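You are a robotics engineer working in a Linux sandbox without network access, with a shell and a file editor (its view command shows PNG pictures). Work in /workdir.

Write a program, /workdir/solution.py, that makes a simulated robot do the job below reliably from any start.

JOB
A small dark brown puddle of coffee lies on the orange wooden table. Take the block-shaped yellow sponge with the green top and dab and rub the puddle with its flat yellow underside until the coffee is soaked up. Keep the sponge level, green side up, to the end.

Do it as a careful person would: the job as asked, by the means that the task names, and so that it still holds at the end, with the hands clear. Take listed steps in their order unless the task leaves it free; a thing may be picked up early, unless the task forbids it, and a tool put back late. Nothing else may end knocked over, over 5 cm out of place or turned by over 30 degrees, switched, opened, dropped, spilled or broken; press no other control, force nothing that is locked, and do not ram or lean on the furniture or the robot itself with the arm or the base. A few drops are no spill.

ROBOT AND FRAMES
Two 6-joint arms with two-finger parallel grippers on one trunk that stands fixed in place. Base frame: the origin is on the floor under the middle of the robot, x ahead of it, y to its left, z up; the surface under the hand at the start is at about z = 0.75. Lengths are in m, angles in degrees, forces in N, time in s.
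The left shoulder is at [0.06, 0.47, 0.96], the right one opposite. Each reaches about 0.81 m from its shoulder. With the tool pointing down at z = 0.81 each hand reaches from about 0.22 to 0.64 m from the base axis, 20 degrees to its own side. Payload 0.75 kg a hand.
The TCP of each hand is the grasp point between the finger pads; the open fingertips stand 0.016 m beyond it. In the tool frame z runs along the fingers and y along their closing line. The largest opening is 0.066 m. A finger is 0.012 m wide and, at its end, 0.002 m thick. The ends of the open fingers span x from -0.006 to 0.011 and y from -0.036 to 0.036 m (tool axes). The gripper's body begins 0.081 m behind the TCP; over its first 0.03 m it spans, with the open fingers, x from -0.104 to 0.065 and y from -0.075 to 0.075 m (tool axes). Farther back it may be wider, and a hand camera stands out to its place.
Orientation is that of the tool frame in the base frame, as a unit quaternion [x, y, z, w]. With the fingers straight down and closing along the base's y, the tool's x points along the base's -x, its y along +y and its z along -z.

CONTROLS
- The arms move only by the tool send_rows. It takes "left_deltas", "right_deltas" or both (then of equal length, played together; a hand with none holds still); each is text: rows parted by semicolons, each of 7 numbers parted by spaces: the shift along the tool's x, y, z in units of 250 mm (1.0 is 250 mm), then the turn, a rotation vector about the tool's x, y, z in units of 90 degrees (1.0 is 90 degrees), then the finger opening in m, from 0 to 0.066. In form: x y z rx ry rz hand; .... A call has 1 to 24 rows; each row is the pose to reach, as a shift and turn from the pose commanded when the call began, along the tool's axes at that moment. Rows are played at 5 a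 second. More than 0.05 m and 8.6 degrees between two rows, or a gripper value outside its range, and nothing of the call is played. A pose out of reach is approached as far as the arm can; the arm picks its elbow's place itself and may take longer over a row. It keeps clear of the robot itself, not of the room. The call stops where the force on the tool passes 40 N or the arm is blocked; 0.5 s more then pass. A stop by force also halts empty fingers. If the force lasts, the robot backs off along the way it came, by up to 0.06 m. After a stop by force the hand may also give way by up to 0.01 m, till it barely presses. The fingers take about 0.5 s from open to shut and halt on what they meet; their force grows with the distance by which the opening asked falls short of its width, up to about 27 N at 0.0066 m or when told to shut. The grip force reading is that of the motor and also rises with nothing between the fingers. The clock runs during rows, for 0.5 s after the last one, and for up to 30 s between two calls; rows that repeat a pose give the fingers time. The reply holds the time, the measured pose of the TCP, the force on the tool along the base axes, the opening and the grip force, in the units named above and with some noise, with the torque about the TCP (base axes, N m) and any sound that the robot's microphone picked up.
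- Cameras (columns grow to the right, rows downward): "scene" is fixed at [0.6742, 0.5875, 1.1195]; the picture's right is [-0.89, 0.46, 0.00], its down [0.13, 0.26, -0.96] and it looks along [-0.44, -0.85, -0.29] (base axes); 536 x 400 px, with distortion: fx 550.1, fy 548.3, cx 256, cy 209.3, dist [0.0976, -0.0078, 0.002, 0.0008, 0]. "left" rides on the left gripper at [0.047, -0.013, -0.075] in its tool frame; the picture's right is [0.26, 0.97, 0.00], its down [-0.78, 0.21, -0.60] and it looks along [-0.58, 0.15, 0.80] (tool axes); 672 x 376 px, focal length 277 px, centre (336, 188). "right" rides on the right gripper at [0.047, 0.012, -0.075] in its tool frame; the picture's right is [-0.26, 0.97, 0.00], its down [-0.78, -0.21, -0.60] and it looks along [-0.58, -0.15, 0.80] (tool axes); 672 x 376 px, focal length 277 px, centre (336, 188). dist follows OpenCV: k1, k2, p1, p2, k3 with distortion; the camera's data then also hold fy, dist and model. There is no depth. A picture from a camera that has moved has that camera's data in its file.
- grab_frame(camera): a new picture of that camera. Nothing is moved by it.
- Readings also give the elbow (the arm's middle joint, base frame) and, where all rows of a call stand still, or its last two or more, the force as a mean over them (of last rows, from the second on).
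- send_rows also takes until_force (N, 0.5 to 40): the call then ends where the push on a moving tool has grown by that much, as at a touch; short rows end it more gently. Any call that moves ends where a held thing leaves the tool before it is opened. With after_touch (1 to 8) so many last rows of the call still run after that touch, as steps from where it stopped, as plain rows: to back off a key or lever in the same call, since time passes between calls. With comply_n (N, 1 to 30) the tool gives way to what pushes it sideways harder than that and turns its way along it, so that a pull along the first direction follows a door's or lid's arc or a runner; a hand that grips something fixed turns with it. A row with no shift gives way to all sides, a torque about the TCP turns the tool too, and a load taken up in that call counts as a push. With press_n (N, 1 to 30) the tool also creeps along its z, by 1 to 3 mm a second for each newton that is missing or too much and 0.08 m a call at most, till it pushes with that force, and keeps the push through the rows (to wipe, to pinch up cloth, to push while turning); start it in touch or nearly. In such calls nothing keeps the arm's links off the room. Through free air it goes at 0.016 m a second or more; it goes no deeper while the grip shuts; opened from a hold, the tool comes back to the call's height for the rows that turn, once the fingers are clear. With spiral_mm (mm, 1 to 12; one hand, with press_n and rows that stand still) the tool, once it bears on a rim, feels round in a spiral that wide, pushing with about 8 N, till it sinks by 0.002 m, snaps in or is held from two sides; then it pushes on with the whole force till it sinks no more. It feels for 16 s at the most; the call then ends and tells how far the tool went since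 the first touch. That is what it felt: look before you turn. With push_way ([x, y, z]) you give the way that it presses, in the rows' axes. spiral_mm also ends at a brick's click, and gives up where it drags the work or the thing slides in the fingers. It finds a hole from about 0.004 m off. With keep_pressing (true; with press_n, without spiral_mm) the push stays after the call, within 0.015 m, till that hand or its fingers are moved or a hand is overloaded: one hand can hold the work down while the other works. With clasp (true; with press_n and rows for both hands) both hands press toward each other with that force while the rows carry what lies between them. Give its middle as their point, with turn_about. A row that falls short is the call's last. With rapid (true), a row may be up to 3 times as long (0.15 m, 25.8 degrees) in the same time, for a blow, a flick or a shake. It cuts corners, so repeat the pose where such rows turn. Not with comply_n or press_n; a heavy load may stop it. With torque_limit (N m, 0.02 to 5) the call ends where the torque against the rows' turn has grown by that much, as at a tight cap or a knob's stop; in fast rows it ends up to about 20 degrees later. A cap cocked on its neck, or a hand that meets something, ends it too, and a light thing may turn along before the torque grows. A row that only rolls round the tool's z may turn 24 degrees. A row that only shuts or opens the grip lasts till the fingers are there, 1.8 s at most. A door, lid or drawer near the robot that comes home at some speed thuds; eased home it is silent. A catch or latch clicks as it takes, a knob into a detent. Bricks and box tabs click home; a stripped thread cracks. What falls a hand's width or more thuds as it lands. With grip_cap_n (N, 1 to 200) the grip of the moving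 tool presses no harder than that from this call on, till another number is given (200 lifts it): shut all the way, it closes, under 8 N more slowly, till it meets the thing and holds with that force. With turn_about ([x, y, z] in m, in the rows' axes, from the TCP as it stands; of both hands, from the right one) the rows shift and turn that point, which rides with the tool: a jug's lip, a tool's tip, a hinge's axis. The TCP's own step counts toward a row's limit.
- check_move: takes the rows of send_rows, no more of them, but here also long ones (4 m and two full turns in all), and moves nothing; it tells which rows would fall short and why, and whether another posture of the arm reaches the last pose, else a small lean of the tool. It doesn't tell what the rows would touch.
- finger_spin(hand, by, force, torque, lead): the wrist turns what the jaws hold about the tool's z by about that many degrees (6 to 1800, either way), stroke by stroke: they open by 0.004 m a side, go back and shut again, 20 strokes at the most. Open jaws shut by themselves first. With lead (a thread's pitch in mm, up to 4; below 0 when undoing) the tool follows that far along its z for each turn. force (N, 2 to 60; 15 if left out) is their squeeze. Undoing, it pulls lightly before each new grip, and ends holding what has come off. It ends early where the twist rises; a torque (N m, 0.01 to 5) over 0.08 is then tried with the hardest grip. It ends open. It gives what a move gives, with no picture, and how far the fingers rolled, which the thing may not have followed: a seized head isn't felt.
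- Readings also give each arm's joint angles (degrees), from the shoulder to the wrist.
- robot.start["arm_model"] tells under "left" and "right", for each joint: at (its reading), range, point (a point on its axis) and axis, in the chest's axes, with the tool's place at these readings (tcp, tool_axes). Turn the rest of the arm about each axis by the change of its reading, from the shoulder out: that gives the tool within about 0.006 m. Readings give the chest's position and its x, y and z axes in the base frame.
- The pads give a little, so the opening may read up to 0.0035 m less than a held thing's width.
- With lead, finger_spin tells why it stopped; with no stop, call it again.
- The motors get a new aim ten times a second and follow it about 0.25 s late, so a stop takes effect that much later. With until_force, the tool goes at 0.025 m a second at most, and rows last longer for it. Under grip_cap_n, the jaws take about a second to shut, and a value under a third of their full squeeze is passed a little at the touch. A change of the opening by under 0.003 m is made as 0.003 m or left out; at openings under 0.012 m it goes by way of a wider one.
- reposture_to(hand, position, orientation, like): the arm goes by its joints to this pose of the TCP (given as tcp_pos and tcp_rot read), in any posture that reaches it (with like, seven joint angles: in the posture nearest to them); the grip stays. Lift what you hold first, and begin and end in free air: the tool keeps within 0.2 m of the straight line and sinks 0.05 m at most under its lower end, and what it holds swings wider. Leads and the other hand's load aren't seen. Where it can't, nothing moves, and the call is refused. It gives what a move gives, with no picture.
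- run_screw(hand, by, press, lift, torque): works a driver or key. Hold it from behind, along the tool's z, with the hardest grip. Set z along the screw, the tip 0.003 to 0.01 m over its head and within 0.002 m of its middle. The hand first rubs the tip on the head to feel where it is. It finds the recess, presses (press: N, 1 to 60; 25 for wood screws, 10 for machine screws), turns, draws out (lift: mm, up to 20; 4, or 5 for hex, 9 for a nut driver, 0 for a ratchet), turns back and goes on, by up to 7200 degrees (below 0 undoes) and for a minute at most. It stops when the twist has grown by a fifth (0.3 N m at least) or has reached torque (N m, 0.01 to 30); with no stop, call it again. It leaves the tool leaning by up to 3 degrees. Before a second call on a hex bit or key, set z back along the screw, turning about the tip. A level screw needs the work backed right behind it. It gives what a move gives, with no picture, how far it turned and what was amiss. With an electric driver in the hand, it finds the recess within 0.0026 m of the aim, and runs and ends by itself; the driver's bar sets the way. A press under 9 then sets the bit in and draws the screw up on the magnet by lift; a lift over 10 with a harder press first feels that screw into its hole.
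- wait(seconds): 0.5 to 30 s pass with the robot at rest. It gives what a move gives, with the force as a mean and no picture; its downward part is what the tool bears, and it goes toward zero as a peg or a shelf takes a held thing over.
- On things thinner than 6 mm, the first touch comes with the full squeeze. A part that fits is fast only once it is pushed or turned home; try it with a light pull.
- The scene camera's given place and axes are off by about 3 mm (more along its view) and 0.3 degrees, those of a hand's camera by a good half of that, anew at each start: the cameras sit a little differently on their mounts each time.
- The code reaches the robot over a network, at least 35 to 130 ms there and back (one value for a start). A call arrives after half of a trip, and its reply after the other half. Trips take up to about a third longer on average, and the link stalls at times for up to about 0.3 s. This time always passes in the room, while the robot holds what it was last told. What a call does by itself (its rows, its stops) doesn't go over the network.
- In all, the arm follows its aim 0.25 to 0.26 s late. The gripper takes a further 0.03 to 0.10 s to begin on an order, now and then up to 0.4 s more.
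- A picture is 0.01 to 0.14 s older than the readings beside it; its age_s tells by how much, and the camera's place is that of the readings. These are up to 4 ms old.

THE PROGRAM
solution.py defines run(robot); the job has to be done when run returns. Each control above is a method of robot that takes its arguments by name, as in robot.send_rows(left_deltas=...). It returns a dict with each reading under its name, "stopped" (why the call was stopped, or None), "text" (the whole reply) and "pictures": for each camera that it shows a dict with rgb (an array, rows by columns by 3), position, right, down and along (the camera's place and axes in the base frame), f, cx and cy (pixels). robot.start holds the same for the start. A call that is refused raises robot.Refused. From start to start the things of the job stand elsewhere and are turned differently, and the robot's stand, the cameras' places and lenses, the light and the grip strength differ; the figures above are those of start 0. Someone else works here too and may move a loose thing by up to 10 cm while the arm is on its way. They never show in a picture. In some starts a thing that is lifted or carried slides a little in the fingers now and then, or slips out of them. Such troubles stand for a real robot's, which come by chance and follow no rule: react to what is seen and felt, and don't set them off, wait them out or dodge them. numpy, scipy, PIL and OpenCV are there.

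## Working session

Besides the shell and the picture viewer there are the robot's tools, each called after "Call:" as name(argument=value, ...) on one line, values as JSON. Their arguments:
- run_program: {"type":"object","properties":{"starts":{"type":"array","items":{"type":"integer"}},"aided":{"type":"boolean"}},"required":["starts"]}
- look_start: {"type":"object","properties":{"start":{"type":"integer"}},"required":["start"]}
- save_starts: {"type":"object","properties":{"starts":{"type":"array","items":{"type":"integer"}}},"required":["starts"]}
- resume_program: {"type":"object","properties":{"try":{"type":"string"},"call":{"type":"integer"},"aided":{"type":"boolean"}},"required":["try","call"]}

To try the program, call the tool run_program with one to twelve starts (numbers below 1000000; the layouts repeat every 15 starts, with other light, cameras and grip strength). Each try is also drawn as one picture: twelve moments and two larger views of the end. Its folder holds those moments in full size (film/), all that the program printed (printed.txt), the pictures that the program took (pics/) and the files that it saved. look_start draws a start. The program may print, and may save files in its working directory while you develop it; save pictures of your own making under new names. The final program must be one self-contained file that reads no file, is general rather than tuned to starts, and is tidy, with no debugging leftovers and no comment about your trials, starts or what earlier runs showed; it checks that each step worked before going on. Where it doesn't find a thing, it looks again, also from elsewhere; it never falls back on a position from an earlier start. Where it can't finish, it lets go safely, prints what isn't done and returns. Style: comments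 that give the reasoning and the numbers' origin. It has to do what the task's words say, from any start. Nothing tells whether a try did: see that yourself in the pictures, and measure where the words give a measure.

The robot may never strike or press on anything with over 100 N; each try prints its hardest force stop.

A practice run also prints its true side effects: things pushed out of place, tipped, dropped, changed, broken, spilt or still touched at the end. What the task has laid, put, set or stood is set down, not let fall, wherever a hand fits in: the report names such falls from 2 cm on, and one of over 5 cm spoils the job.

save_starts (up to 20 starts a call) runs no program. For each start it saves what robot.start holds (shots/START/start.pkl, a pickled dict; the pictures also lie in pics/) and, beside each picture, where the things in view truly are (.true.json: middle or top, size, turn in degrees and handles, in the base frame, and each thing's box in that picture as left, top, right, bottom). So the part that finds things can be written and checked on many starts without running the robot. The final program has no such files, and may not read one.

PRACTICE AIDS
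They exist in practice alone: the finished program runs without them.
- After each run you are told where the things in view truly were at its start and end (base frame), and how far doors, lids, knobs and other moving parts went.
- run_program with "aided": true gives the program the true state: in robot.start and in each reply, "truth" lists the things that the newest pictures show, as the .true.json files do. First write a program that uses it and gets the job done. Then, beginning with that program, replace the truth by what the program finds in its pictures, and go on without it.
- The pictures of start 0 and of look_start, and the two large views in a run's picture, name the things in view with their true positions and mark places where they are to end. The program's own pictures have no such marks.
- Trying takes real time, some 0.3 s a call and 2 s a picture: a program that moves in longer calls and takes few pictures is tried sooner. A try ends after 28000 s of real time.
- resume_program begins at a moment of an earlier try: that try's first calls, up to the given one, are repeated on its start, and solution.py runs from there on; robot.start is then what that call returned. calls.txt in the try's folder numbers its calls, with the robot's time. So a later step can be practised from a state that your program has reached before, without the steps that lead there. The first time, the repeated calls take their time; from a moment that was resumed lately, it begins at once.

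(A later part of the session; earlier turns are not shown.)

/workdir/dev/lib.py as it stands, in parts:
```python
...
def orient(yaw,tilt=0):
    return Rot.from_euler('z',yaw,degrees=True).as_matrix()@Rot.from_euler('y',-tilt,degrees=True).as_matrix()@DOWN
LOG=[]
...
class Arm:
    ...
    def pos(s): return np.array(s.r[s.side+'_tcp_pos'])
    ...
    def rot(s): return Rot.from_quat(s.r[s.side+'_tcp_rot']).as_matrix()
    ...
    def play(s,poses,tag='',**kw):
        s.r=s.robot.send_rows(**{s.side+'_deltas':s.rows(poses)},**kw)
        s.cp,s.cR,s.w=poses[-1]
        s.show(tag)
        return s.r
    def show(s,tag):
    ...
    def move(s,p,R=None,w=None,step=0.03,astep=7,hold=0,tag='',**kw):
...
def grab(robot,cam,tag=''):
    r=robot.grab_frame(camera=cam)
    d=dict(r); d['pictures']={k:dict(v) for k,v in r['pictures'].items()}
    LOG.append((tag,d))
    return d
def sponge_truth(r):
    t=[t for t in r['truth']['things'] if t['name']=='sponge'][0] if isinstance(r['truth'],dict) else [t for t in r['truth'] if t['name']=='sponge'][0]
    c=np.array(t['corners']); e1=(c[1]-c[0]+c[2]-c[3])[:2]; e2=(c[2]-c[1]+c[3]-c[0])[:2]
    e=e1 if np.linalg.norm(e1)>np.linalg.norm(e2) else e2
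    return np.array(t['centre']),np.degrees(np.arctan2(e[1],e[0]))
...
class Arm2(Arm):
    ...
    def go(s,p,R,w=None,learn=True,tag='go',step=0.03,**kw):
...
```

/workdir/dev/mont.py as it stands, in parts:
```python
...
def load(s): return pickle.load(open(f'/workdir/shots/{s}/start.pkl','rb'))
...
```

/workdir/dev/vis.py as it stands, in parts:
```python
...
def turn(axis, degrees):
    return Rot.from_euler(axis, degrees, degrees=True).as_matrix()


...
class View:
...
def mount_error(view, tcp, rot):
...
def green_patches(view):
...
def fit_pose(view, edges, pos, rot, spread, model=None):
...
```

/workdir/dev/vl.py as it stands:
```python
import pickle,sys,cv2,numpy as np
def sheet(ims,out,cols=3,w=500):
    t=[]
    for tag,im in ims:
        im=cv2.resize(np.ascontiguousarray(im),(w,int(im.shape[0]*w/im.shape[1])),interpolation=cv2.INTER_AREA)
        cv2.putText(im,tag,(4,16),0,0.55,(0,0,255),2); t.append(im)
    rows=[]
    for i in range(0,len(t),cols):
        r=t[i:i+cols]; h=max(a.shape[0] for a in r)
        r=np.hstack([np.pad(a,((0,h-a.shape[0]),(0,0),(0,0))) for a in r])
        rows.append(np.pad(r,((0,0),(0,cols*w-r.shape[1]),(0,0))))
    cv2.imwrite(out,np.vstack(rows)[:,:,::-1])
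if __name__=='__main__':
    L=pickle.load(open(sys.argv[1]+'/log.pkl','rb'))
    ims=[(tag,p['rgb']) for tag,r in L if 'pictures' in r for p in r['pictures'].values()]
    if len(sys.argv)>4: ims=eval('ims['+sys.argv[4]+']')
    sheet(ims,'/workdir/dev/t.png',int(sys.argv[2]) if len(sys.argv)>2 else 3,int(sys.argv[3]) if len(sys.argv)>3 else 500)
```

View /workdir/dev/t.png

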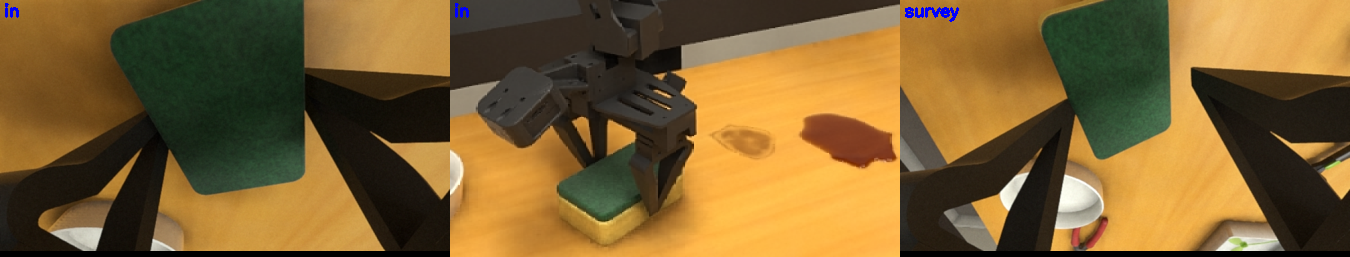

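```bash
cd /workdir; cat >> dev/lib.py <<'E'
import builtins
OUT=[]
def print(*a): OUT.append(' '.join(str(x) for x in a))
def save():
    pickle.dump(LOG,open('log.pkl','wb')); open('out.txt','w').write('\n'.join(OUT)+'\n')
def corners(r):
    t=[t for t in r['truth'] if t['name']=='sponge']
    return (t[0]['centre'],t[0]['top_z'],[c[2] for c in t[0]['corners']]) if t else None
class Exp:
    def __init__(s,robot,side,top,S):
        s.robot=robot;s.side=side;s.a=Arm2(robot,side);s.top=top;s.S=S;s.tilt=0
        s.off=mount_error(View(robot.start['pictures'][side]),s.a.pos,s.a.rot)[0]
    def look(s,tag,keep=True):
        a=s.a;g=grab(s.robot,s.side,tag); v=View(g['pictures'][s.side]); v.pos=v.pos+a.rot@s.off
        o,e=max(green_patches(v),key=lambda p:len(p[0]))
        p,R,miss=fit_pose(v,e,s.top,s.S,[.02,.02,.02,5,5,10])
        t1,t2=[R.T@(a.pos+a.rot@[0,k*0.033,0.016]-p) for k in (1,-1)]; rel=Rot.from_matrix(R.T@a.rot@orient(0,s.tilt).T).as_rotvec(degrees=True)
        print('  LOOK',tag,'tips',np.round(t1*1000,1),np.round(t2*1000,1),'rel',np.round(rel,1),'fit',miss.mean().round(2),corners(g),'w',a.r[s.side+'_width'],a.r[s.side+'_grasp_force'])
        if keep:
            assert p[2]<0.797 and R[2,2]>0.98,'sponge not flat'
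            s.top,s.S=p,R
        return p,R
    def at(s,k,y,z,roll,x=0):
        G=s.S@turn('x',-k*roll)@orient(0,s.tilt)
        return s.top+s.S@[x,k*y,z]-G@[0.004,k*0.033,0.016],G
    def enter(s,k,depth=0.025):
        a=s.a
        a.go(s.top+s.S@[-0.02-0.001*s.tilt,0,0.016+0.045],s.S@orient(0,s.tilt),w=0.066)
        s.look('survey')
        for z in (0.02,0.010,0.004): a.go(*s.at(k,0.038,z,11))
        s.look('near')
        for z in (-0.003,-0.009): a.go(*s.at(k,0.038,z,11))
        a.go(*s.at(k,0.029,-0.009,11),step=0.003)
        for i in (1,2,3): a.go(*s.at(k,0.029-0.002*i,-0.009,11*(1-i/3)),learn=False)
        for z in (-0.016,-depth): a.go(*s.at(k,0.023,z,0),learn=False,step=0.004)
        s.top=s.top-s.S@[0,k*0.010,0]
        s.look('in',False)
    def leave(s,k,depth=0.025):
        a=s.a
        a.move(a.cp,w=0.066,hold=4); s.look('opened',False)
        a.go(*s.at(k,0.031,-0.014,0),learn=False,step=0.004)
        a.go(*s.at(k,0.025,-0.012,15),learn=False,step=0.002); s.look('unrolled',False)
        a.go(*s.at(k,0.035,-0.012,15),learn=False,step=0.004); s.look('aside',False)
        a.go(*s.at(k,0.037,0.03,15),learn=False,step=0.01)
E
cat > dev/e5.py <<'E'
def run(robot):
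    try:
        c,yaw=sponge_truth(robot.start)
        yaw=(yaw+90)%180-90
        x=Exp(robot,'right',c+[0,0,.016],turn('z',yaw)); a=x.a
        a.go(x.top+[0,0,0.08]-x.S[:,0]*0.025,orient(yaw),learn=False)
        for k,w in ((1,0.054),(-1,0.046),(1,0.038),(-1,0.028)):
            x.enter(k)
            a.move(a.cp,w=w,hold=4); x.look('closed',False); grab(robot,'scene',f'closed{w}')
            a.go(*x.at(k,0.033,0.005,0),learn=False,step=0.01); x.look('lifted',False); grab(robot,'scene','lifted')
            a.go(*x.at(k,0.033,-0.025,0),learn=False,step=0.005)
            x.leave(k)
        x.look('end',False)
    finally: save()
E
cat dev/vis.py dev/lib.py dev/e5.py > solution.py
```

```text
(no output)
```

Call:
run_program(starts=[1], aided=true)

```text
start 1: the program ran to its end; ended at 133 s after 122 calls; force stops 0; side effects: sponge is still touched; picture: runs/007_start1/film.png
truly, at the start (base frame, m): sponge middle [0.439, -0.136, 0.766]; cleaning dish middle [0.34, -0.33, 0.763], turned 180.0 degrees; front right bare motor middle [0.612, -0.084, 0.771], turned to -0.0 degrees (shut 0.0, open 360.0); pliers middle [0.372, -0.48, 0.758], turned -100.0 degrees; toothbrush middle [0.28, -0.48, 0.758], turned -85.0 degrees; front left bare motor middle [0.663, -0.242, 0.771], turned to 0.0 degrees (shut 0.0, open 360.0); third head strap link middle [0.67, 0.11, 0.762], turned to -0.0 degrees (shut -60.0, open 60.0); second head strap link middle [0.683, 0.081, 0.762], turned to -0.0 degrees (shut -60.0, open 60.0); fourth head strap link middle [0.691, 0.136, 0.762], turned to -0.0 degrees (shut -60.0, open 60.0); bare quadcopter middle [0.716, -0.138, 0.78], turned -162.0 degrees
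truly, at the end (base frame, m): sponge middle [0.413, -0.11, 0.814]; front right bare motor middle [0.612, -0.084, 0.771], turned to -0.0 degrees (shut 0.0, open 360.0); cleaning dish middle [0.34, -0.33, 0.763], turned 180.0 degrees; front left bare motor middle [0.663, -0.242, 0.771], turned to 0.0 degrees (shut 0.0, open 360.0); bare quadcopter middle [0.716, -0.138, 0.78], turned -162.0 degrees; second head strap link middle [0.683, 0.081, 0.762], turned to -0.0 degrees (shut -60.0, open 60.0); third head strap link middle [0.67, 0.11, 0.762], turned to -0.0 degrees (shut -60.0, open 60.0); first head strap link middle [0.709, 0.066, 0.762], turned to -0.0 degrees (shut -60.0, open 60.0); rear right bare motor middle [0.754, -0.038, 0.771], turned to -0.0 degrees (shut 0.0, open 360.0); spiral cable wrap middle [0.708, 0.098, 0.756], turned 112.0 degrees; fourth head strap link middle [0.691, 0.136, 0.762], turned to -0.0 degrees (shut -60.0, open 60.0); rear left bare motor middle [0.806, -0.196, 0.771], turned to 0.0 degrees (shut 0.0, open 360.0); fifth head strap link middle [0.726, 0.143, 0.762], turned to -0.0 degrees (shut -60.0, open 60.0); sixth head strap link middle [0.758, 0.138, 0.762], turned to -0.0 degrees (shut -60.0, open 60.0)
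truly, parts that move: front right bare motor turns from 0 (shut) to 360 (open) degrees: -0 at the start, -0 to -0 on the way, -0 at the end; front left bare motor turns from 0 (shut) to 360 (open) degrees: 0 at the start, 0 to 0 on the way, 0 at the end; third head strap link turns from -60 (shut) to 60 (open) degrees: -0 at the start, -0 to -0 on the way, -0 at the end; second head strap link turns from -60 (shut) to 60 (open) degrees: -0 at the start, -0 to -0 on the way, -0 at the end; fourth head strap link turns from -60 (shut) to 60 (open) degrees: -0 at the start, -0 to -0 on the way, -0 at the end; first head strap link turns from -60 (shut) to 60 (open) degrees: -0 at the start, -0 to -0 on the way, -0 at the end; rear right bare motor turns from 0 (shut) to 360 (open) degrees: -0 at the start, -0 to -0 on the way, -0 at the end; rear left bare motor turns from 0 (shut) to 360 (open) degrees: 0 at the start, 0 to 0 on the way, 0 at the end
```

```bash
cd /workdir/dev; grep -E 'LOOK|stop=s' ../runs/007_start1/out.txt | grep -v near | sed 's/  */ /g'; python3 - <<'E'
import pickle
from vl import sheet
L=pickle.load(open('../runs/007_start1/log.pkl','rb'))
ims=[(tag,p['rgb'] if c!='scene' else p['rgb'][230:400,50:350]) for tag,r in L if 'pictures' in r for c,p in r['pictures'].items()]
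sel=[i+10*k for k in range(4) for i in (4,6,8)]+[39,40]
sheet([ims[i] for i in sel],'t.png',3,400)
E
```

```text
 LOOK survey tips [-22.8 31.5 36.8] [-22.9 -34.5 35.4] rel [ 1.2 -3.1 -0.1] fit 0.17 ([0.439, -0.136, 0.766], 0.782, [0.779, 0.753, 0.753, 0.767]) w 0.0659 0.0
 LOOK in tips [ 2.8 33.7 -20.4] [ 4.1 -32.3 -20.6] rel [0.2 0.4 1.1] fit 0.26 ([0.428, -0.139, 0.766], 0.782, [0.767, 0.779, 0.753, 0.753]) w 0.0659 0.1
 t=19.4 pos=[ 0.4308 -0.1454 0.779 ] err=[-1.9 -1.6 3.7] rerr=[-0.5 0.4 -0.1] F=[-7.8, -7.2, 0.1] w=0.0536 g=3.3 stop=stopped in row 3 (right hand): the held thing left the tool; the commanded pose is now the measured one q=[40.0, 42.2, 0.0, 80.8, 3.6, 58.3, 104.7]
 LOOK closed tips [ 3.1 33.4 -20.7] [ 3.8 -32.6 -19.8] rel [-0.8 1.2 0.6] fit 2.18 ([0.429, -0.138, 0.766], 0.782, [0.767, 0.753, 0.753, 0.779]) w 0.0536 3.3
 LOOK lifted tips [ 3.3 33.5 -19.8] [ 4. -32.5 -18.9] rel [-0.7 1.2 0.6] fit 2.05 ([0.431, -0.139, 0.803], 0.819, [0.816, 0.79, 0.79, 0.816]) w 0.0536 3.3
 LOOK opened tips [ 3.7 32.7 -16.2] [ 5. -33.2 -16.4] rel [0.2 0.3 1.2] fit 0.27 ([0.427, -0.139, 0.766], 0.782, [0.779, 0.753, 0.753, 0.779]) w 0.0655 0.0
 LOOK unrolled tips [ 7.7 32.4 -8.7] [ 2.8 -33.1 -3.2] rel [-4.4 11.1 -4.7] fit 0.3 ([0.421, -0.144, 0.777], 0.803, [0.777, 0.791, 0.776, 0.762]) w 0.0655 0.2
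 LOOK aside tips [ 8.6 32.3 -10. ] [ 2.6 -33.1 -3.5] rel [-5.2 10.9 -5.8] fit 0.3 ([0.432, -0.14, 0.776], 0.802, [0.776, 0.791, 0.776, 0.761]) w 0.0655 0.0
 LOOK survey tips [-5.9 43.4 54.3] [ -8.7 -22.5 53.1] rel [ 1. -0.4 -2.5] fit 0.18 ([0.418, -0.132, 0.766], 0.782, [0.779, 0.779, 0.753, 0.767]) w 0.0655 0.1
 LOOK in tips [ 3.2 32.2 -28.4] [ 4.3 -33.8 -29.1] rel [0.6 0.1 1. ] fit 0.28 ([0.426, -0.129, 0.766], 0.782, [0.753, 0.753, 0.753, 0.753]) w 0.0655 0.3
 LOOK closed tips [ 4.2 33. -28.6] [ 2.6 -32.9 -27. ] rel [-1.3 3.5 -1.4] fit 4.51 ([0.425, -0.13, 0.766], 0.782, [0.753, 0.753, 0.753, 0.779]) w 0.0472 6.0
 LOOK lifted tips [ 4.5 33.2 -27.3] [ 3. -32.8 -26.2] rel [-1. 3.3 -1.3] fit 4.31 ([0.429, -0.128, 0.797], 0.814, [0.784, 0.81, 0.784, 0.785]) w 0.0468 5.7
 LOOK opened tips [ 3.4 33. -27.4] [ 4.4 -33. -27.9] rel [0.4 0.1 0.9] fit 0.28 ([0.424, -0.128, 0.766], 0.782, [0.767, 0.753, 0.753, 0.753]) w 0.0659 0.0
 LOOK unrolled tips [ 3.2 31.5 5.4] [ 4.5 -32.2 -11.9] rel [15.2 0.5 1.2] fit 0.28 ([0.432, -0.123, 0.766], 0.782, [0.767, 0.753, 0.779, 0.753]) w 0.0659 0.0
 LOOK aside tips [ 4. 21.8 6.8] [ 5.1 -42. -10.3] rel [15. 0.9 1. ] fit 0.23 ([0.432, -0.124, 0.766], 0.782, [0.767, 0.753, 0.779, 0.779]) w 0.0659 0.1
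 LOOK survey tips [-18.5 28.6 43.8] [-17.3 -37.3 42.9] rel [ 0.8 -1. 1. ] fit 0.17 ([0.432, -0.124, 0.766], 0.782, [0.767, 0.753, 0.779, 0.779]) w 0.0659 0.1
 LOOK in tips [ 2.9 33.1 -20.6] [ 3.2 -32.9 -20.5] rel [-0.1 0.5 0.2] fit 0.26 ([0.422, -0.127, 0.766], 0.782, [0.767, 0.753, 0.753, 0.753]) w 0.0659 0.1
 t=84.5 pos=[ 0.4246 -0.1326 0.7792] err=[-1.1 -0.7 9.7] rerr=[-0. -0. -0.2] F=[6.8, 6.2, 1.7] w=0.0378 g=7.4 stop=stopped in row 3 (right hand): the held thing left the tool; the commanded pose is now the measured one q=[41.5, 42.8, 0.0, 79.6, 3.7, 58.8, 104.6]
 LOOK closed tips [ 3.4 34.1 -19.4] [ 1.4 -31.8 -16.9] rel [-2.1 5.6 -1.8] fit 6.95 ([0.422, -0.126, 0.766], 0.782, [0.754, 0.754, 0.769, 0.754]) w 0.0378 7.4
 LOOK lifted tips [ 5.1 33.8 -16.3] [ 2.1 -32. -12.2] rel [-3.4 6.9 -2.8] fit 6.37 ([0.425, -0.127, 0.8], 0.818, [0.787, 0.788, 0.788, 0.788]) w 0.0374 6.2
 LOOK opened tips [ 3.5 32.8 -16. ] [ 3.3 -33.2 -16.3] rel [ 0.2 0.3 -0.2] fit 0.27 ([0.421, -0.127, 0.766], 0.782, [0.767, 0.753, 0.753, 0.779]) w 0.0655 0.1
 LOOK unrolled tips [ 5.3 32.5 -9.2] [ 2.4 -33.2 -3.4] rel [-4.7 11.8 -3.1] fit 0.28 ([0.416, -0.133, 0.777], 0.804, [0.778, 0.768, 0.776, 0.786]) w 0.0655 0.0
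 LOOK aside tips [ 9.2 32.3 -9.3] [ 2.3 -33. -3.2] rel [-4.7 12. -6.5] fit 0.3 ([0.423, -0.127, 0.777], 0.804, [0.778, 0.792, 0.776, 0.762]) w 0.0655 0.0
 LOOK survey tips [ 1.9 43. 56.4] [ -4.3 -22.7 55.4] rel [ 0.9 -0. -5.4] fit 0.17 ([0.408, -0.115, 0.766], 0.782, [0.779, 0.779, 0.779, 0.753]) w 0.0655 0.1
 LOOK in tips [ 5.4 32.2 -26.5] [ 5. -33.8 -27.3] rel [ 0.7 -0. -0.3] fit 0.29 ([0.416, -0.11, 0.766], 0.782, [0.753, 0.753, 0.753, 0.753]) w 0.0655 0.1
 LOOK closed tips [ -1.6 38.5 -23. ] [ 3.7 -27.3 -24.7] rel [1.3 4.3 4.7] fit 10.82 ([0.415, -0.11, 0.766], 0.783, [0.754, 0.754, 0.753, 0.754]) w 0.0302 11.7
 LOOK lifted tips [ 7.3 33.4 -23.7] [ 2.6 -32.3 -19.4] rel [-3.4 7.4 -4.3] fit 10.79 ([0.417, -0.109, 0.795], 0.813, [0.783, 0.782, 0.782, 0.783]) w 0.0299 11.4
 LOOK opened tips [ 5.4 32.5 -26.7] [ 5.4 -33.5 -27.6] rel [0.7 0.1 0.1] fit 0.28 ([0.415, -0.111, 0.766], 0.782, [0.779, 0.753, 0.753, 0.779]) w 0.0659 0.0
 LOOK unrolled tips [ 6.2 32.8 -2.5] [ 5.7 -32. -14.9] rel [10.9 5.4 0.1] fit 0.28 ([0.421, -0.105, 0.771], 0.792, [0.76, 0.764, 0.782, 0.778]) w 0.0659 0.2
 LOOK aside tips [ 6.3 33. -2.6] [ 5.9 -31.8 -15.1] rel [10.9 5.7 0.2] fit 0.28 ([0.413, -0.11, 0.771], 0.792, [0.76, 0.765, 0.782, 0.778]) w 0.0659 0.1
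 LOOK end tips [ 6.1 32.7 -2.5] [ 5.7 -32.1 -14.9] rel [10.8 6.6 0.3] fit 0.24 ([0.413, -0.11, 0.814], 0.836, [0.803, 0.808, 0.824, 0.819]) w 0.0659 0.0
```

View /workdir/dev/t.png

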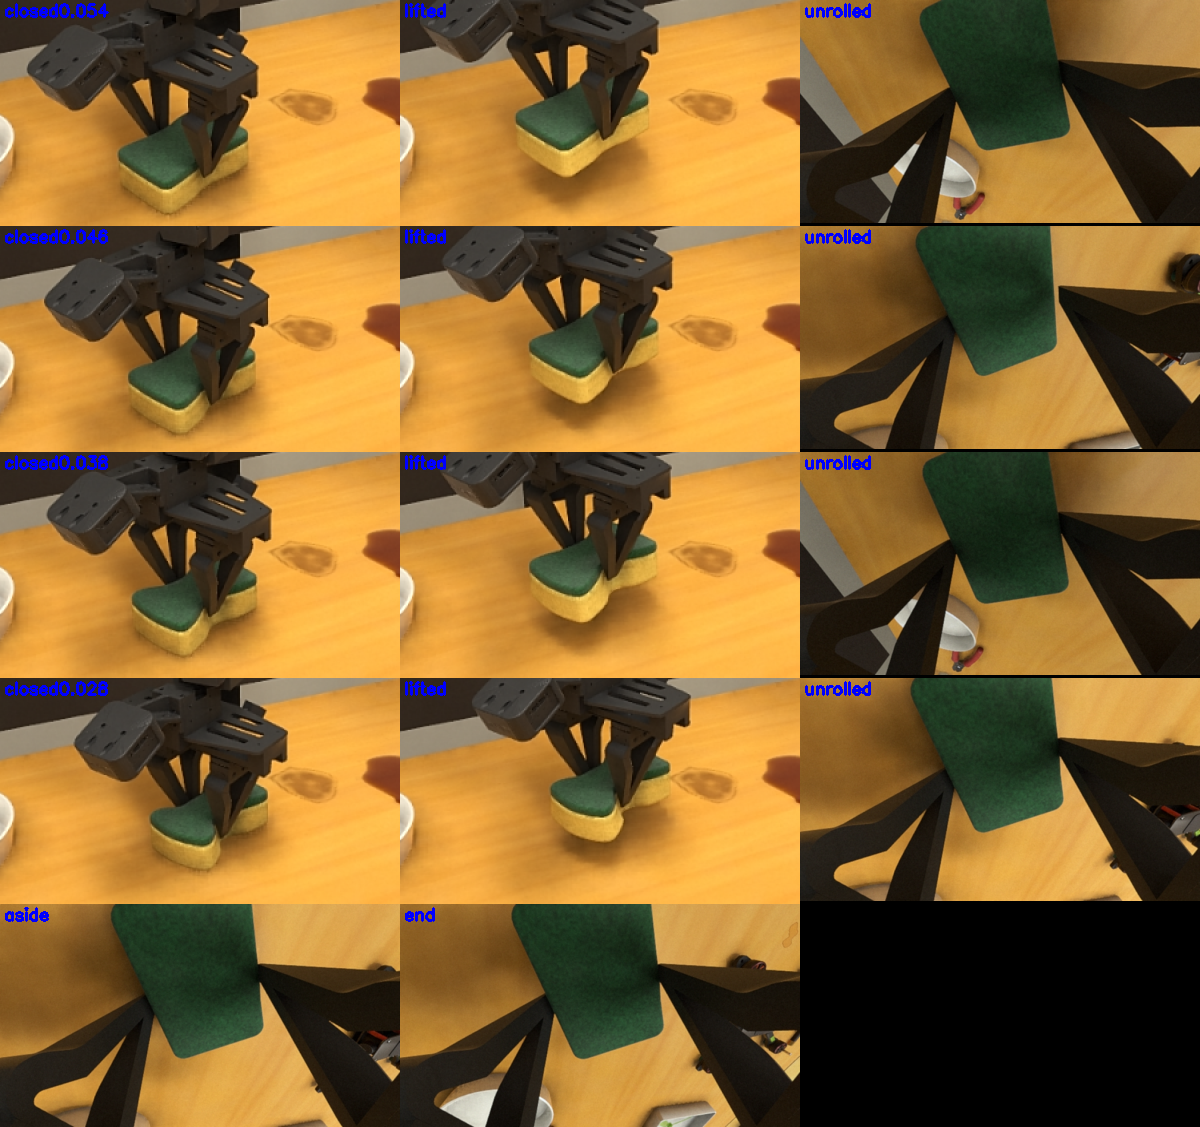

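```bash
cd /workdir; python3 - <<'E'
s=open('dev/lib.py').read()
s=s.replace("""        s.cp,s.cR,s.w=poses[-1]
""","""        s.cp,s.cR,s.w=poses[-1]
        if s.r['stopped'] and 'now the measured' in s.r['stopped']: s.cp,s.cR=s.pos,s.rot
""")
open('dev/lib.py','w').write(s)
E
cat > dev/e6.py <<'E'
def run(robot):
    try:
        c,yaw=sponge_truth(robot.start)
        yaw=(yaw+90)%180-90
        x=Exp(robot,'right',c+[0,0,.016],turn('z',yaw)); a=x.a
        a.go(x.top+[0,0,0.08]-x.S[:,0]*0.025,orient(yaw),learn=False)
        for k,mode in ((1,'roll'),(-1,'roll'),(1,'roll'),(-1,'roll'),(1,'back'),(-1,'back'),(1,'roll'),(-1,'roll')):
            print('LOOK ----',k,mode)
            x.enter(k)
            a.move(a.cp,w=0.046,hold=4)
            a.move(a.cp,w=0.066,hold=4); x.look('opened')
            for z in (-0.016,-0.011,-0.009): a.go(*x.at(k,0.031,z,0),step=0.004)
            x.look('shallow',False)
            if mode=='roll':
                for i in (1,2,3,4): a.go(*x.at(k,0.031-0.002*i,-0.009,3*i))
                x.look('unrolled',False)
                a.go(*x.at(k,0.032,-0.009,12),step=0.004); x.look('aside',False)
                a.go(*x.at(k,0.034,0.008,12),step=0.005); x.look('out',False)
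            else:
                for i in (1,2,3):
                    a.go(*x.at(k,0.033,-0.012,0,-0.02*i),step=0.005); x.look('back',False)
                a.go(*x.at(k,0.033,0.008,0,-0.06),step=0.005); x.look('out',False)
        x.look('end',False)
    finally: save()
E
cat dev/vis.py dev/lib.py dev/e6.py > solution.py
```

```text
(no output)
```

Call:
run_program(starts=[1], aided=true)

```text
start 1: the program ran to its end; ended at 257 s after 248 calls; force stops 0; side effects: none; picture: runs/008_start1/film.png
truly, at the start (base frame, m): sponge middle [0.439, -0.136, 0.766]; cleaning dish middle [0.34, -0.33, 0.763], turned 180.0 degrees; front right bare motor middle [0.612, -0.084, 0.771], turned to -0.0 degrees (shut 0.0, open 360.0); pliers middle [0.372, -0.48, 0.758], turned -100.0 degrees; toothbrush middle [0.28, -0.48, 0.758], turned -85.0 degrees; front left bare motor middle [0.663, -0.242, 0.771], turned to 0.0 degrees (shut 0.0, open 360.0); third head strap link middle [0.67, 0.11, 0.762], turned to -0.0 degrees (shut -60.0, open 60.0); second head strap link middle [0.683, 0.081, 0.762], turned to -0.0 degrees (shut -60.0, open 60.0); fourth head strap link middle [0.691, 0.136, 0.762], turned to -0.0 degrees (shut -60.0, open 60.0); bare quadcopter middle [0.716, -0.138, 0.78], turned -162.0 degrees
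truly, at the end (base frame, m): sponge middle [0.44, -0.108, 0.766]; cleaning dish middle [0.34, -0.33, 0.763], turned 180.0 degrees; front left bare motor middle [0.663, -0.242, 0.771], turned to 0.0 degrees (shut 0.0, open 360.0); bare quadcopter middle [0.716, -0.138, 0.78], turned -162.0 degrees; second head strap link middle [0.683, 0.081, 0.762], turned to -0.0 degrees (shut -60.0, open 60.0); third head strap link middle [0.67, 0.11, 0.762], turned to -0.0 degrees (shut -60.0, open 60.0); first head strap link middle [0.709, 0.066, 0.762], turned to -0.0 degrees (shut -60.0, open 60.0); rear right bare motor middle [0.754, -0.038, 0.771], turned to -0.0 degrees (shut 0.0, open 360.0); spiral cable wrap middle [0.708, 0.098, 0.756], turned 112.0 degrees; fourth head strap link middle [0.691, 0.136, 0.762], turned to -0.0 degrees (shut -60.0, open 60.0); fifth head strap link middle [0.726, 0.143, 0.762], turned to -0.0 degrees (shut -60.0, open 60.0); sixth head strap link middle [0.758, 0.138, 0.762], turned to -0.0 degrees (shut -60.0, open 60.0); long antenna middle [0.851, -0.103, 0.755], turned -79.0 degrees; video goggles middle [0.829, 0.071, 0.783], turned -167.0 degrees; seventh head strap link middle [0.788, 0.148, 0.761], turned to -0.0 degrees (shut -60.0, open 60.0)
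truly, parts that move: front right bare motor turns from 0 (shut) to 360 (open) degrees: -0 at the start, -0 to -0 on the way, -0 at the end; front left bare motor turns from 0 (shut) to 360 (open) degrees: 0 at the start, 0 to 0 on the way, 0 at the end; third head strap link turns from -60 (shut) to 60 (open) degrees: -0 at the start, -0 to -0 on the way, -0 at the end; second head strap link turns from -60 (shut) to 60 (open) degrees: -0 at the start, -0 to -0 on the way, -0 at the end; fourth head strap link turns from -60 (shut) to 60 (open) degrees: -0 at the start, -0 to -0 on the way, -0 at the end; first head strap link turns from -60 (shut) to 60 (open) degrees: -0 at the start, -0 to -0 on the way, -0 at the end; rear right bare motor turns from 0 (shut) to 360 (open) degrees: -0 at the start, -0 to -0 on the way, -0 at the end; rear left bare motor turns from 0 (shut) to 360 (open) degrees: 0 at the start, 0 to 0 on the way, 0 at the end
```

```bash
cd /workdir/dev; grep -E 'LOOK' ../runs/008_start1/out.txt | grep -vE 'near|survey|LOOK in' | sed 's/  */ /g; s/, \[0.7[^]]*\])/)/; s/LOOK//; s/fit [0-9.]* //'
```

```text
 ---- 1 roll
  opened tips [ 1.9 33.4 -21.3] [ 3. -32.6 -21.9] rel [0.6 0.6 0.9] ([0.431, -0.139, 0.766], 0.782) w 0.0659 0.1
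  shallow tips [ 2.9 32.8 -8.3] [ 4.3 -33.2 -8.3] rel [ 0. -0.4 1.2] ([0.43, -0.14, 0.766], 0.782) w 0.0659 0.1
  unrolled tips [ 4.2 32.3 -11.4] [ 6.3 -32.2 2.3] rel [-12. -0.7 1.9] ([0.423, -0.143, 0.766], 0.782) w 0.0659 0.0
  aside tips [ 2.8 41.5 -11. ] [ 4.7 -23.1 2.7] rel [-12. -0.4 1.8] ([0.423, -0.143, 0.766], 0.782) w 0.0659 0.0
  out tips [ 6.1 45. 4.8] [ 8.1 -19.6 18.4] rel [-11.9 -0.6 1.8] ([0.423, -0.143, 0.766], 0.782) w 0.0659 0.0
 ---- -1 roll
  opened tips [ 4.4 33. -28.6] [ 3.9 -33. -29.4] rel [ 0.7 0.4 -0.5] ([0.431, -0.14, 0.766], 0.782) w 0.0655 0.1
  shallow tips [ 4.8 32.8 -10.4] [ 6.2 -33.2 -10.3] rel [-0.1 -0.1 1.3] ([0.434, -0.139, 0.766], 0.782) w 0.0655 0.1
  unrolled tips [ 2.8 32.2 6.2] [ 6. -32.1 -8.5] rel [12.8 0.8 2.9] ([0.441, -0.135, 0.767], 0.783) w 0.0655 0.2
  aside tips [ 4.7 24.1 7.1] [ 7.9 -40.4 -6.7] rel [12. 1. 2.8] ([0.44, -0.135, 0.766], 0.782) w 0.0655 0.1
  out tips [ 4.8 23.7 22.7] [ 7.5 -40.9 9.2] rel [11.8 1. 2.4] ([0.44, -0.135, 0.766], 0.782) w 0.0655 0.1
 ---- 1 roll
  opened tips [ 3.9 33.2 -20.5] [ 6. -32.8 -20.2] rel [-0.2 0.5 1.8] ([0.43, -0.134, 0.766], 0.782) w 0.0659 0.0
  shallow tips [ 4.2 33.9 -6.7] [ 3.6 -32. -10. ] rel [ 2.8 -0.1 -0.5] ([0.428, -0.135, 0.767], 0.784) w 0.0659 0.1
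  unrolled tips [ 4.7 32.3 -9.2] [ 6.6 -32.3 4.3] rel [-11.8 -0.2 1.7] ([0.422, -0.136, 0.766], 0.782) w 0.0659 0.0
  aside tips [ 5.1 41.5 -10.6] [ 6.9 -23. 3.2] rel [-12.1 -0.4 1.6] ([0.422, -0.136, 0.766], 0.782) w 0.0659 0.1
  out tips [ 3.9 45.2 8.2] [ 5.7 -19.3 21.9] rel [-12. -0.4 1.6] ([0.422, -0.136, 0.766], 0.782) w 0.0659 0.0
 ---- -1 roll
  opened tips [ 4.1 32.7 -27.2] [ 4.8 -33.3 -28.1] rel [ 0.8 -0. 0.6] ([0.431, -0.134, 0.766], 0.782) w 0.0655 0.1
  shallow tips [ 4.1 32.4 -8.8] [ 5.7 -33.6 -8.7] rel [-0.1 -0.2 1.4] ([0.434, -0.133, 0.766], 0.782) w 0.0655 0.1
  unrolled tips [ 3.9 32.4 5.7] [ 7.3 -31.9 -8.5] rel [12.4 0.6 3. ] ([0.441, -0.13, 0.766], 0.782) w 0.0655 0.0
  aside tips [ 2.9 23.9 6.7] [ 6.4 -40.6 -6.7] rel [11.7 0.8 3.2] ([0.441, -0.13, 0.766], 0.782) w 0.0655 0.0
  out tips [ 4.9 22.3 22.1] [ 8.1 -42.2 8.6] rel [11.9 1.4 2.9] ([0.441, -0.13, 0.766], 0.782) w 0.0655 0.0
 ---- 1 back
  opened tips [ 2.5 33.1 -21.9] [ 3. -32.9 -21.6] rel [-0.3 0.7 0.4] ([0.43, -0.13, 0.766], 0.782) w 0.0659 0.0
  shallow tips [ 2.8 32.4 -9.5] [ 4.8 -33.6 -9.3] rel [-0.2 -0.2 1.8] ([0.428, -0.13, 0.766], 0.782) w 0.0659 0.0
  back tips [-14.8 33.4 -11.5] [ -8. -32.3 -11.5] rel [-0. -0.3 5.9] ([0.429, -0.125, 0.766], 0.782) w 0.0659 0.2
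  back tips [-28.8 32.8 -11.4] [-27.1 -33.2 -11.3] rel [-0.1 -0.8 1.5] ([0.429, -0.122, 0.766], 0.782) w 0.0659 0.0
  back tips [-50.1 32.2 -12.5] [-48.4 -33.7 -12.4] rel [-0.1 -0.7 1.5] ([0.429, -0.122, 0.766], 0.782) w 0.0659 0.1
  out tips [-49.4 33. 9.3] [-47.8 -33. 9.6] rel [-0.2 -0.5 1.4] ([0.429, -0.122, 0.766], 0.782) w 0.0659 0.1
 ---- -1 back
  opened tips [ 3.5 32.3 -26.5] [ 3.8 -33.7 -27.5] rel [0.9 0.3 0.3] ([0.44, -0.12, 0.766], 0.782) w 0.0659 0.1
  shallow tips [ 0.5 33.2 -5.9] [ 7.3 -32.3 -9.6] rel [ 3.3 -0.1 5.9] ([0.444, -0.119, 0.768], 0.785) w 0.0659 0.1
  back tips [ -8. 32.3 -12.5] [ -6.2 -33.6 -12.7] rel [0.2 0. 1.6] ([0.44, -0.113, 0.766], 0.782) w 0.0659 0.4
  back tips [-29.1 32.9 -13.6] [-28.7 -33.1 -13.5] rel [-0.1 -1.1 0.3] ([0.44, -0.112, 0.766], 0.782) w 0.0659 0.1
  back tips [-49.6 32.2 -11.7] [-49.6 -33.8 -11.5] rel [-0.2 -0.7 -0. ] ([0.44, -0.112, 0.766], 0.782) w 0.0659 0.0
  out tips [-48.2 33.2 6.6] [-48.1 -32.8 6.9] rel [-0.2 -1. 0.1] ([0.44, -0.112, 0.766], 0.782) w 0.0659 0.1
 ---- 1 roll
  opened tips [ 2.9 33.2 -20.4] [ 3.4 -32.8 -20.4] rel [0. 0.8 0.4] ([0.431, -0.11, 0.766], 0.782) w 0.0655 0.0
  shallow tips [ 2.2 32.8 -9.9] [ 6.5 -33.1 -9.8] rel [-0.1 -0.2 3.8] ([0.429, -0.111, 0.766], 0.782) w 0.0655 0.5
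  unrolled tips [ 7. 32.4 -10.3] [ 9.5 -32.1 3.4] rel [-12. -0.3 2.2] ([0.423, -0.109, 0.766], 0.782) w 0.0655 0.0
  aside tips [ 5.7 41.4 -10.7] [ 7.9 -23.2 3. ] rel [-12. -0.5 2. ] ([0.423, -0.109, 0.766], 0.782) w 0.0655 0.1
  out tips [ 6.7 43.1 4.5] [ 8.4 -21.3 18.5] rel [-12.3 -0.5 1.5] ([0.423, -0.109, 0.766], 0.782) w 0.0655 0.1
 ---- -1 roll
  opened tips [ 3.5 32.9 -28.4] [ 3.3 -33.1 -29. ] rel [ 0.6 0.1 -0.2] ([0.431, -0.111, 0.766], 0.782) w 0.0659 0.1
  shallow tips [ 1.2 33.5 -7.7] [ 6. -32.3 -7.7] rel [ 0. -0.1 4.2] ([0.434, -0.11, 0.766], 0.782) w 0.0659 0.0
  unrolled tips [ 1.8 31.8 6.1] [ 7.9 -32. -9.7] rel [13.8 0.9 5.5] ([0.441, -0.108, 0.767], 0.784) w 0.0659 0.0
  aside tips [ 4. 26.5 6.5] [ 10.2 -37.8 -7.1] rel [11.8 1.6 5.6] ([0.44, -0.108, 0.766], 0.782) w 0.0659 0.1
  out tips [ 1.9 23.2 22.9] [ 8.5 -41. 9.1] rel [12. 1.4 5.9] ([0.44, -0.108, 0.766], 0.782) w 0.0659 0.1
  end tips [ 1.8 23.2 23. ] [ 8.3 -41. 9.2] rel [11.9 1.3 5.8] ([0.44, -0.108, 0.766], 0.782) w 0.0659 0.1
```

```bash
cd /workdir; cat > dev/e7.py <<'E'
def run(robot):
    try:
        c,yaw=sponge_truth(robot.start)
        yaw=(yaw+90)%180-90
        b=Arm2(robot,'right'); b.move([0.33,-0.28,1.0],orient(70))
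        x=Exp(robot,'left',c+[0,0,.016],turn('z',yaw)); a=x.a; x.tilt=20
        a.go(x.top+[0,0,0.09]-x.S[:,0]*0.04,orient(yaw,20),learn=False)
        x.enter(1,0.022)
        a.go(*x.at(1,0.033,-0.022,0)); x.look('seated')
        a.move(a.cp,w=0.046,hold=4); x.look('closed',False)
        p0,R0=a.pos,a.rot; N=x.S[:,2]
        shift=p0-c; 
        P=np.array([0.415,0.10,0.766])+shift
        sh=np.array([0.06,0.47,0])
        G=turn('z',-47-yaw)@R0
        def arc(deg,dz,dr=0):
            T=turn('z',deg); u=(P-sh)*[1,1,0]; u/=np.linalg.norm(u)
            return sh+T@(P-sh+u*dr)+[0,0,dz],T@G
        def peek(tag):
            a.go(a.pos+[0,0,0.025],a.rot,learn=False); a.go(*arc(14,0.025),learn=False); g=grab(robot,'scene',tag); print('LOOK',tag,corners(g))
        def down(deg,dz,dr=0,tag=''):
            a.go(*arc(deg,0.015,dr)); a.go(*arc(deg,0.006,dr)); a.go(*arc(deg,dz,dr),learn=False,step=0.003)
            g=grab(robot,'scene',tag); print('LOOK',tag,corners(g),a.pos[2]-p0[2],a.r['left_ft_force'])
        a.go(p0+[0,0,0.025],R0,learn=False)
        down(0,0.0,tag='dab0'); peek('after dab0')
        down(0,-0.004,tag='dab4'); robot.wait(seconds=2); x.look('pressed',False); peek('after dab4')
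        down(-5,-0.004,tag='rub')
        for d in (5,-5): a.go(*arc(d,-0.004),learn=False,step=0.01); g=grab(robot,'scene','rubbing'); print('LOOK rub',corners(g),a.pos[2]-p0[2],a.r['left_ft_force'])
        x.look('rubbed',False); peek('after rub')
        grab(robot,'right','side')
    finally: save()
E
cat dev/vis.py dev/lib.py dev/e7.py > solution.py
```

```text
(no output)
```

Call:
run_program(starts=[13], aided=true)

```text
start 13: the program ran to its end; ended at 54 s after 51 calls; force stops 0; side effects: sponge is still touched; picture: runs/009_start13/film.png
truly, at the start (base frame, m): sponge middle [0.401, -0.058, 0.766]; cleaning dish middle [0.34, -0.33, 0.763], turned 180.0 degrees; front right bare motor middle [0.612, -0.084, 0.771], turned to -0.0 degrees (shut 0.0, open 360.0); third head strap link middle [0.67, 0.11, 0.762], turned to -0.0 degrees (shut -60.0, open 60.0); fourth head strap link middle [0.691, 0.136, 0.762], turned to -0.0 degrees (shut -60.0, open 60.0); second head strap link middle [0.683, 0.081, 0.762], turned to -0.0 degrees (shut -60.0, open 60.0); front left bare motor middle [0.663, -0.242, 0.771], turned to 0.0 degrees (shut 0.0, open 360.0); spiral cable wrap middle [0.708, 0.098, 0.756], turned 112.0 degrees; fifth head strap link middle [0.726, 0.143, 0.762], turned to -0.0 degrees (shut -60.0, open 60.0); pliers middle [0.372, -0.48, 0.758], turned -100.0 degrees; first head strap link middle [0.709, 0.066, 0.762], turned to -0.0 degrees (shut -60.0, open 60.0); toothbrush middle [0.28, -0.48, 0.758], turned -85.0 degrees
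truly, at the end (base frame, m): sponge middle [0.487, 0.19, 0.794]; third head strap link middle [0.67, 0.11, 0.762], turned to -0.0 degrees (shut -60.0, open 60.0); fourth head strap link middle [0.691, 0.136, 0.762], turned to -0.0 degrees (shut -60.0, open 60.0); second head strap link middle [0.683, 0.081, 0.762], turned to -0.0 degrees (shut -60.0, open 60.0); spiral cable wrap middle [0.708, 0.098, 0.756], turned 112.0 degrees; cleaning dish middle [0.34, -0.33, 0.763], turned 180.0 degrees; fifth head strap link middle [0.726, 0.143, 0.762], turned to -0.0 degrees (shut -60.0, open 60.0); first head strap link middle [0.709, 0.066, 0.762], turned to -0.0 degrees (shut -60.0, open 60.0); sixth head strap link middle [0.758, 0.138, 0.762], turned to -0.0 degrees (shut -60.0, open 60.0); front right bare motor middle [0.612, -0.084, 0.771], turned to -0.0 degrees (shut 0.0, open 360.0); ninth head strap link middle [0.851, 0.193, 0.761], turned to -0.0 degrees (shut -60.0, open 60.0); video goggles middle [0.829, 0.071, 0.783], turned -167.0 degrees; goggles power cord middle [0.861, 0.062, 0.8]; bare quadcopter middle [0.716, -0.138, 0.78], turned -162.0 degrees; front left bare motor middle [0.663, -0.242, 0.771], turned to 0.0 degrees (shut 0.0, open 360.0); goggles battery middle [0.899, 0.162, 0.763], turned -148.0 degrees
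truly, parts that move: front right bare motor turns from 0 (shut) to 360 (open) degrees: -0 at the start, -0 to -0 on the way, -0 at the end; third head strap link turns from -60 (shut) to 60 (open) degrees: -0 at the start, -0 to -0 on the way, -0 at the end; fourth head strap link turns from -60 (shut) to 60 (open) degrees: -0 at the start, -0 to -0 on the way, -0 at the end; second head strap link turns from -60 (shut) to 60 (open) degrees: -0 at the start, -0 to -0 on the way, -0 at the end; front left bare motor turns from 0 (shut) to 360 (open) degrees: 0 at the start, 0 to 0 on the way, 0 at the end; fifth head strap link turns from -60 (shut) to 60 (open) degrees: -0 at the start, -0 to -0 on the way, -0 at the end; first head strap link turns from -60 (shut) to 60 (open) degrees: -0 at the start, -0 to -0 on the way, -0 at the end; rear right bare motor turns from 0 (shut) to 360 (open) degrees: -0 at the start, -0 to -0 on the way, -0 at the end
```

```bash
cd /workdir/dev; grep -E 'LOOK' ../runs/009_start13/out.txt | sed 's/  */ /g;  s/LOOK//; s/fit [0-9.]* //'; python3 - <<'E'
import pickle
from vl import sheet
L=pickle.load(open('../runs/009_start13/log.pkl','rb'))
ims=[(tag,p['rgb'] if c!='scene' else p['rgb'][250:400,230:500]) for tag,r in L if 'pictures' in r for c,p in r['pictures'].items()]
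sheet(ims[4:],'t.png',3,420)
E
```

```text
  survey tips [-45.1 38.8 33.6] [-40.3 -26.9 37.5] rel [-3.5 1.4 4.1] ([0.401, -0.058, 0.766], 0.782, [0.767, 0.753, 0.753, 0.753]) w 0.0659 0.0
  near tips [ 6.2 35.4 7.9] [ 5.6 -29.3 21.1] rel [-11.5 -0. -0.6] ([0.401, -0.058, 0.766], 0.782, [0.767, 0.753, 0.753, 0.753]) w 0.0659 0.1
  in tips [ 3.4 33.4 -20.6] [ 2.5 -32.6 -21.7] rel [ 0.9 0. -0.7] ([0.395, -0.062, 0.766], 0.782, [0.779, 0.779, 0.753, 0.779]) w 0.0659 0.1
  seated tips [ 2.2 33.2 -22.5] [ 1.3 -32.8 -23.7] rel [ 1. 0.1 -0.8] ([0.395, -0.062, 0.766], 0.782, [0.779, 0.779, 0.753, 0.779]) w 0.0659 0.0
  closed tips [ 0.1 33. -21.6] [ 0.6 -32.9 -23.2] rel [1.4 2.1 0.5] ([0.395, -0.062, 0.766], 0.782, [0.753, 0.779, 0.769, 0.753]) w 0.048 5.5
 dab0 ([0.41, 0.098, 0.766], 0.783, [0.779, 0.779, 0.754, 0.753]) 0.0007999999999999119 [-4.8, 5.0, 6.4]
 after dab0 ([0.489, 0.192, 0.792], 0.808, [0.779, 0.779, 0.804, 0.778])
 dab4 ([0.41, 0.098, 0.766], 0.782, [0.779, 0.779, 0.753, 0.753]) -0.0018000000000000238 [-11.9, 14.0, 9.6]
  pressed tips [ 65.6 39.8 -32.8] [ 70.3 -24.4 -47.4] rel [11.7 23.9 6.8] ([0.411, 0.097, 0.766], 0.782, [0.779, 0.779, 0.753, 0.753]) w 0.048 5.7
 after dab4 ([0.489, 0.191, 0.792], 0.808, [0.779, 0.779, 0.779, 0.779])
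 rub ([0.376, 0.069, 0.766], 0.782, [0.779, 0.779, 0.753, 0.753]) -0.0015000000000000568 [-6.1, 9.2, 7.7]
 rub ([0.437, 0.124, 0.766], 0.782, [0.754, 0.779, 0.778, 0.753]) -0.0018000000000000238 [-9.2, 5.6, 6.6]
 rub ([0.381, 0.071, 0.766], 0.783, [0.779, 0.754, 0.753, 0.778]) -0.0017000000000000348 [-5.3, 11.3, 6.1]
  rubbed tips [-25.3 -0.3 5.9] [40.7 -1.6 5.6] rel [ 11.9 -11.7 88.3] ([0.381, 0.071, 0.766], 0.783, [0.779, 0.754, 0.753, 0.778]) w 0.0477 4.6
 after rub ([0.487, 0.19, 0.794], 0.81, [0.781, 0.807, 0.806, 0.781])
```

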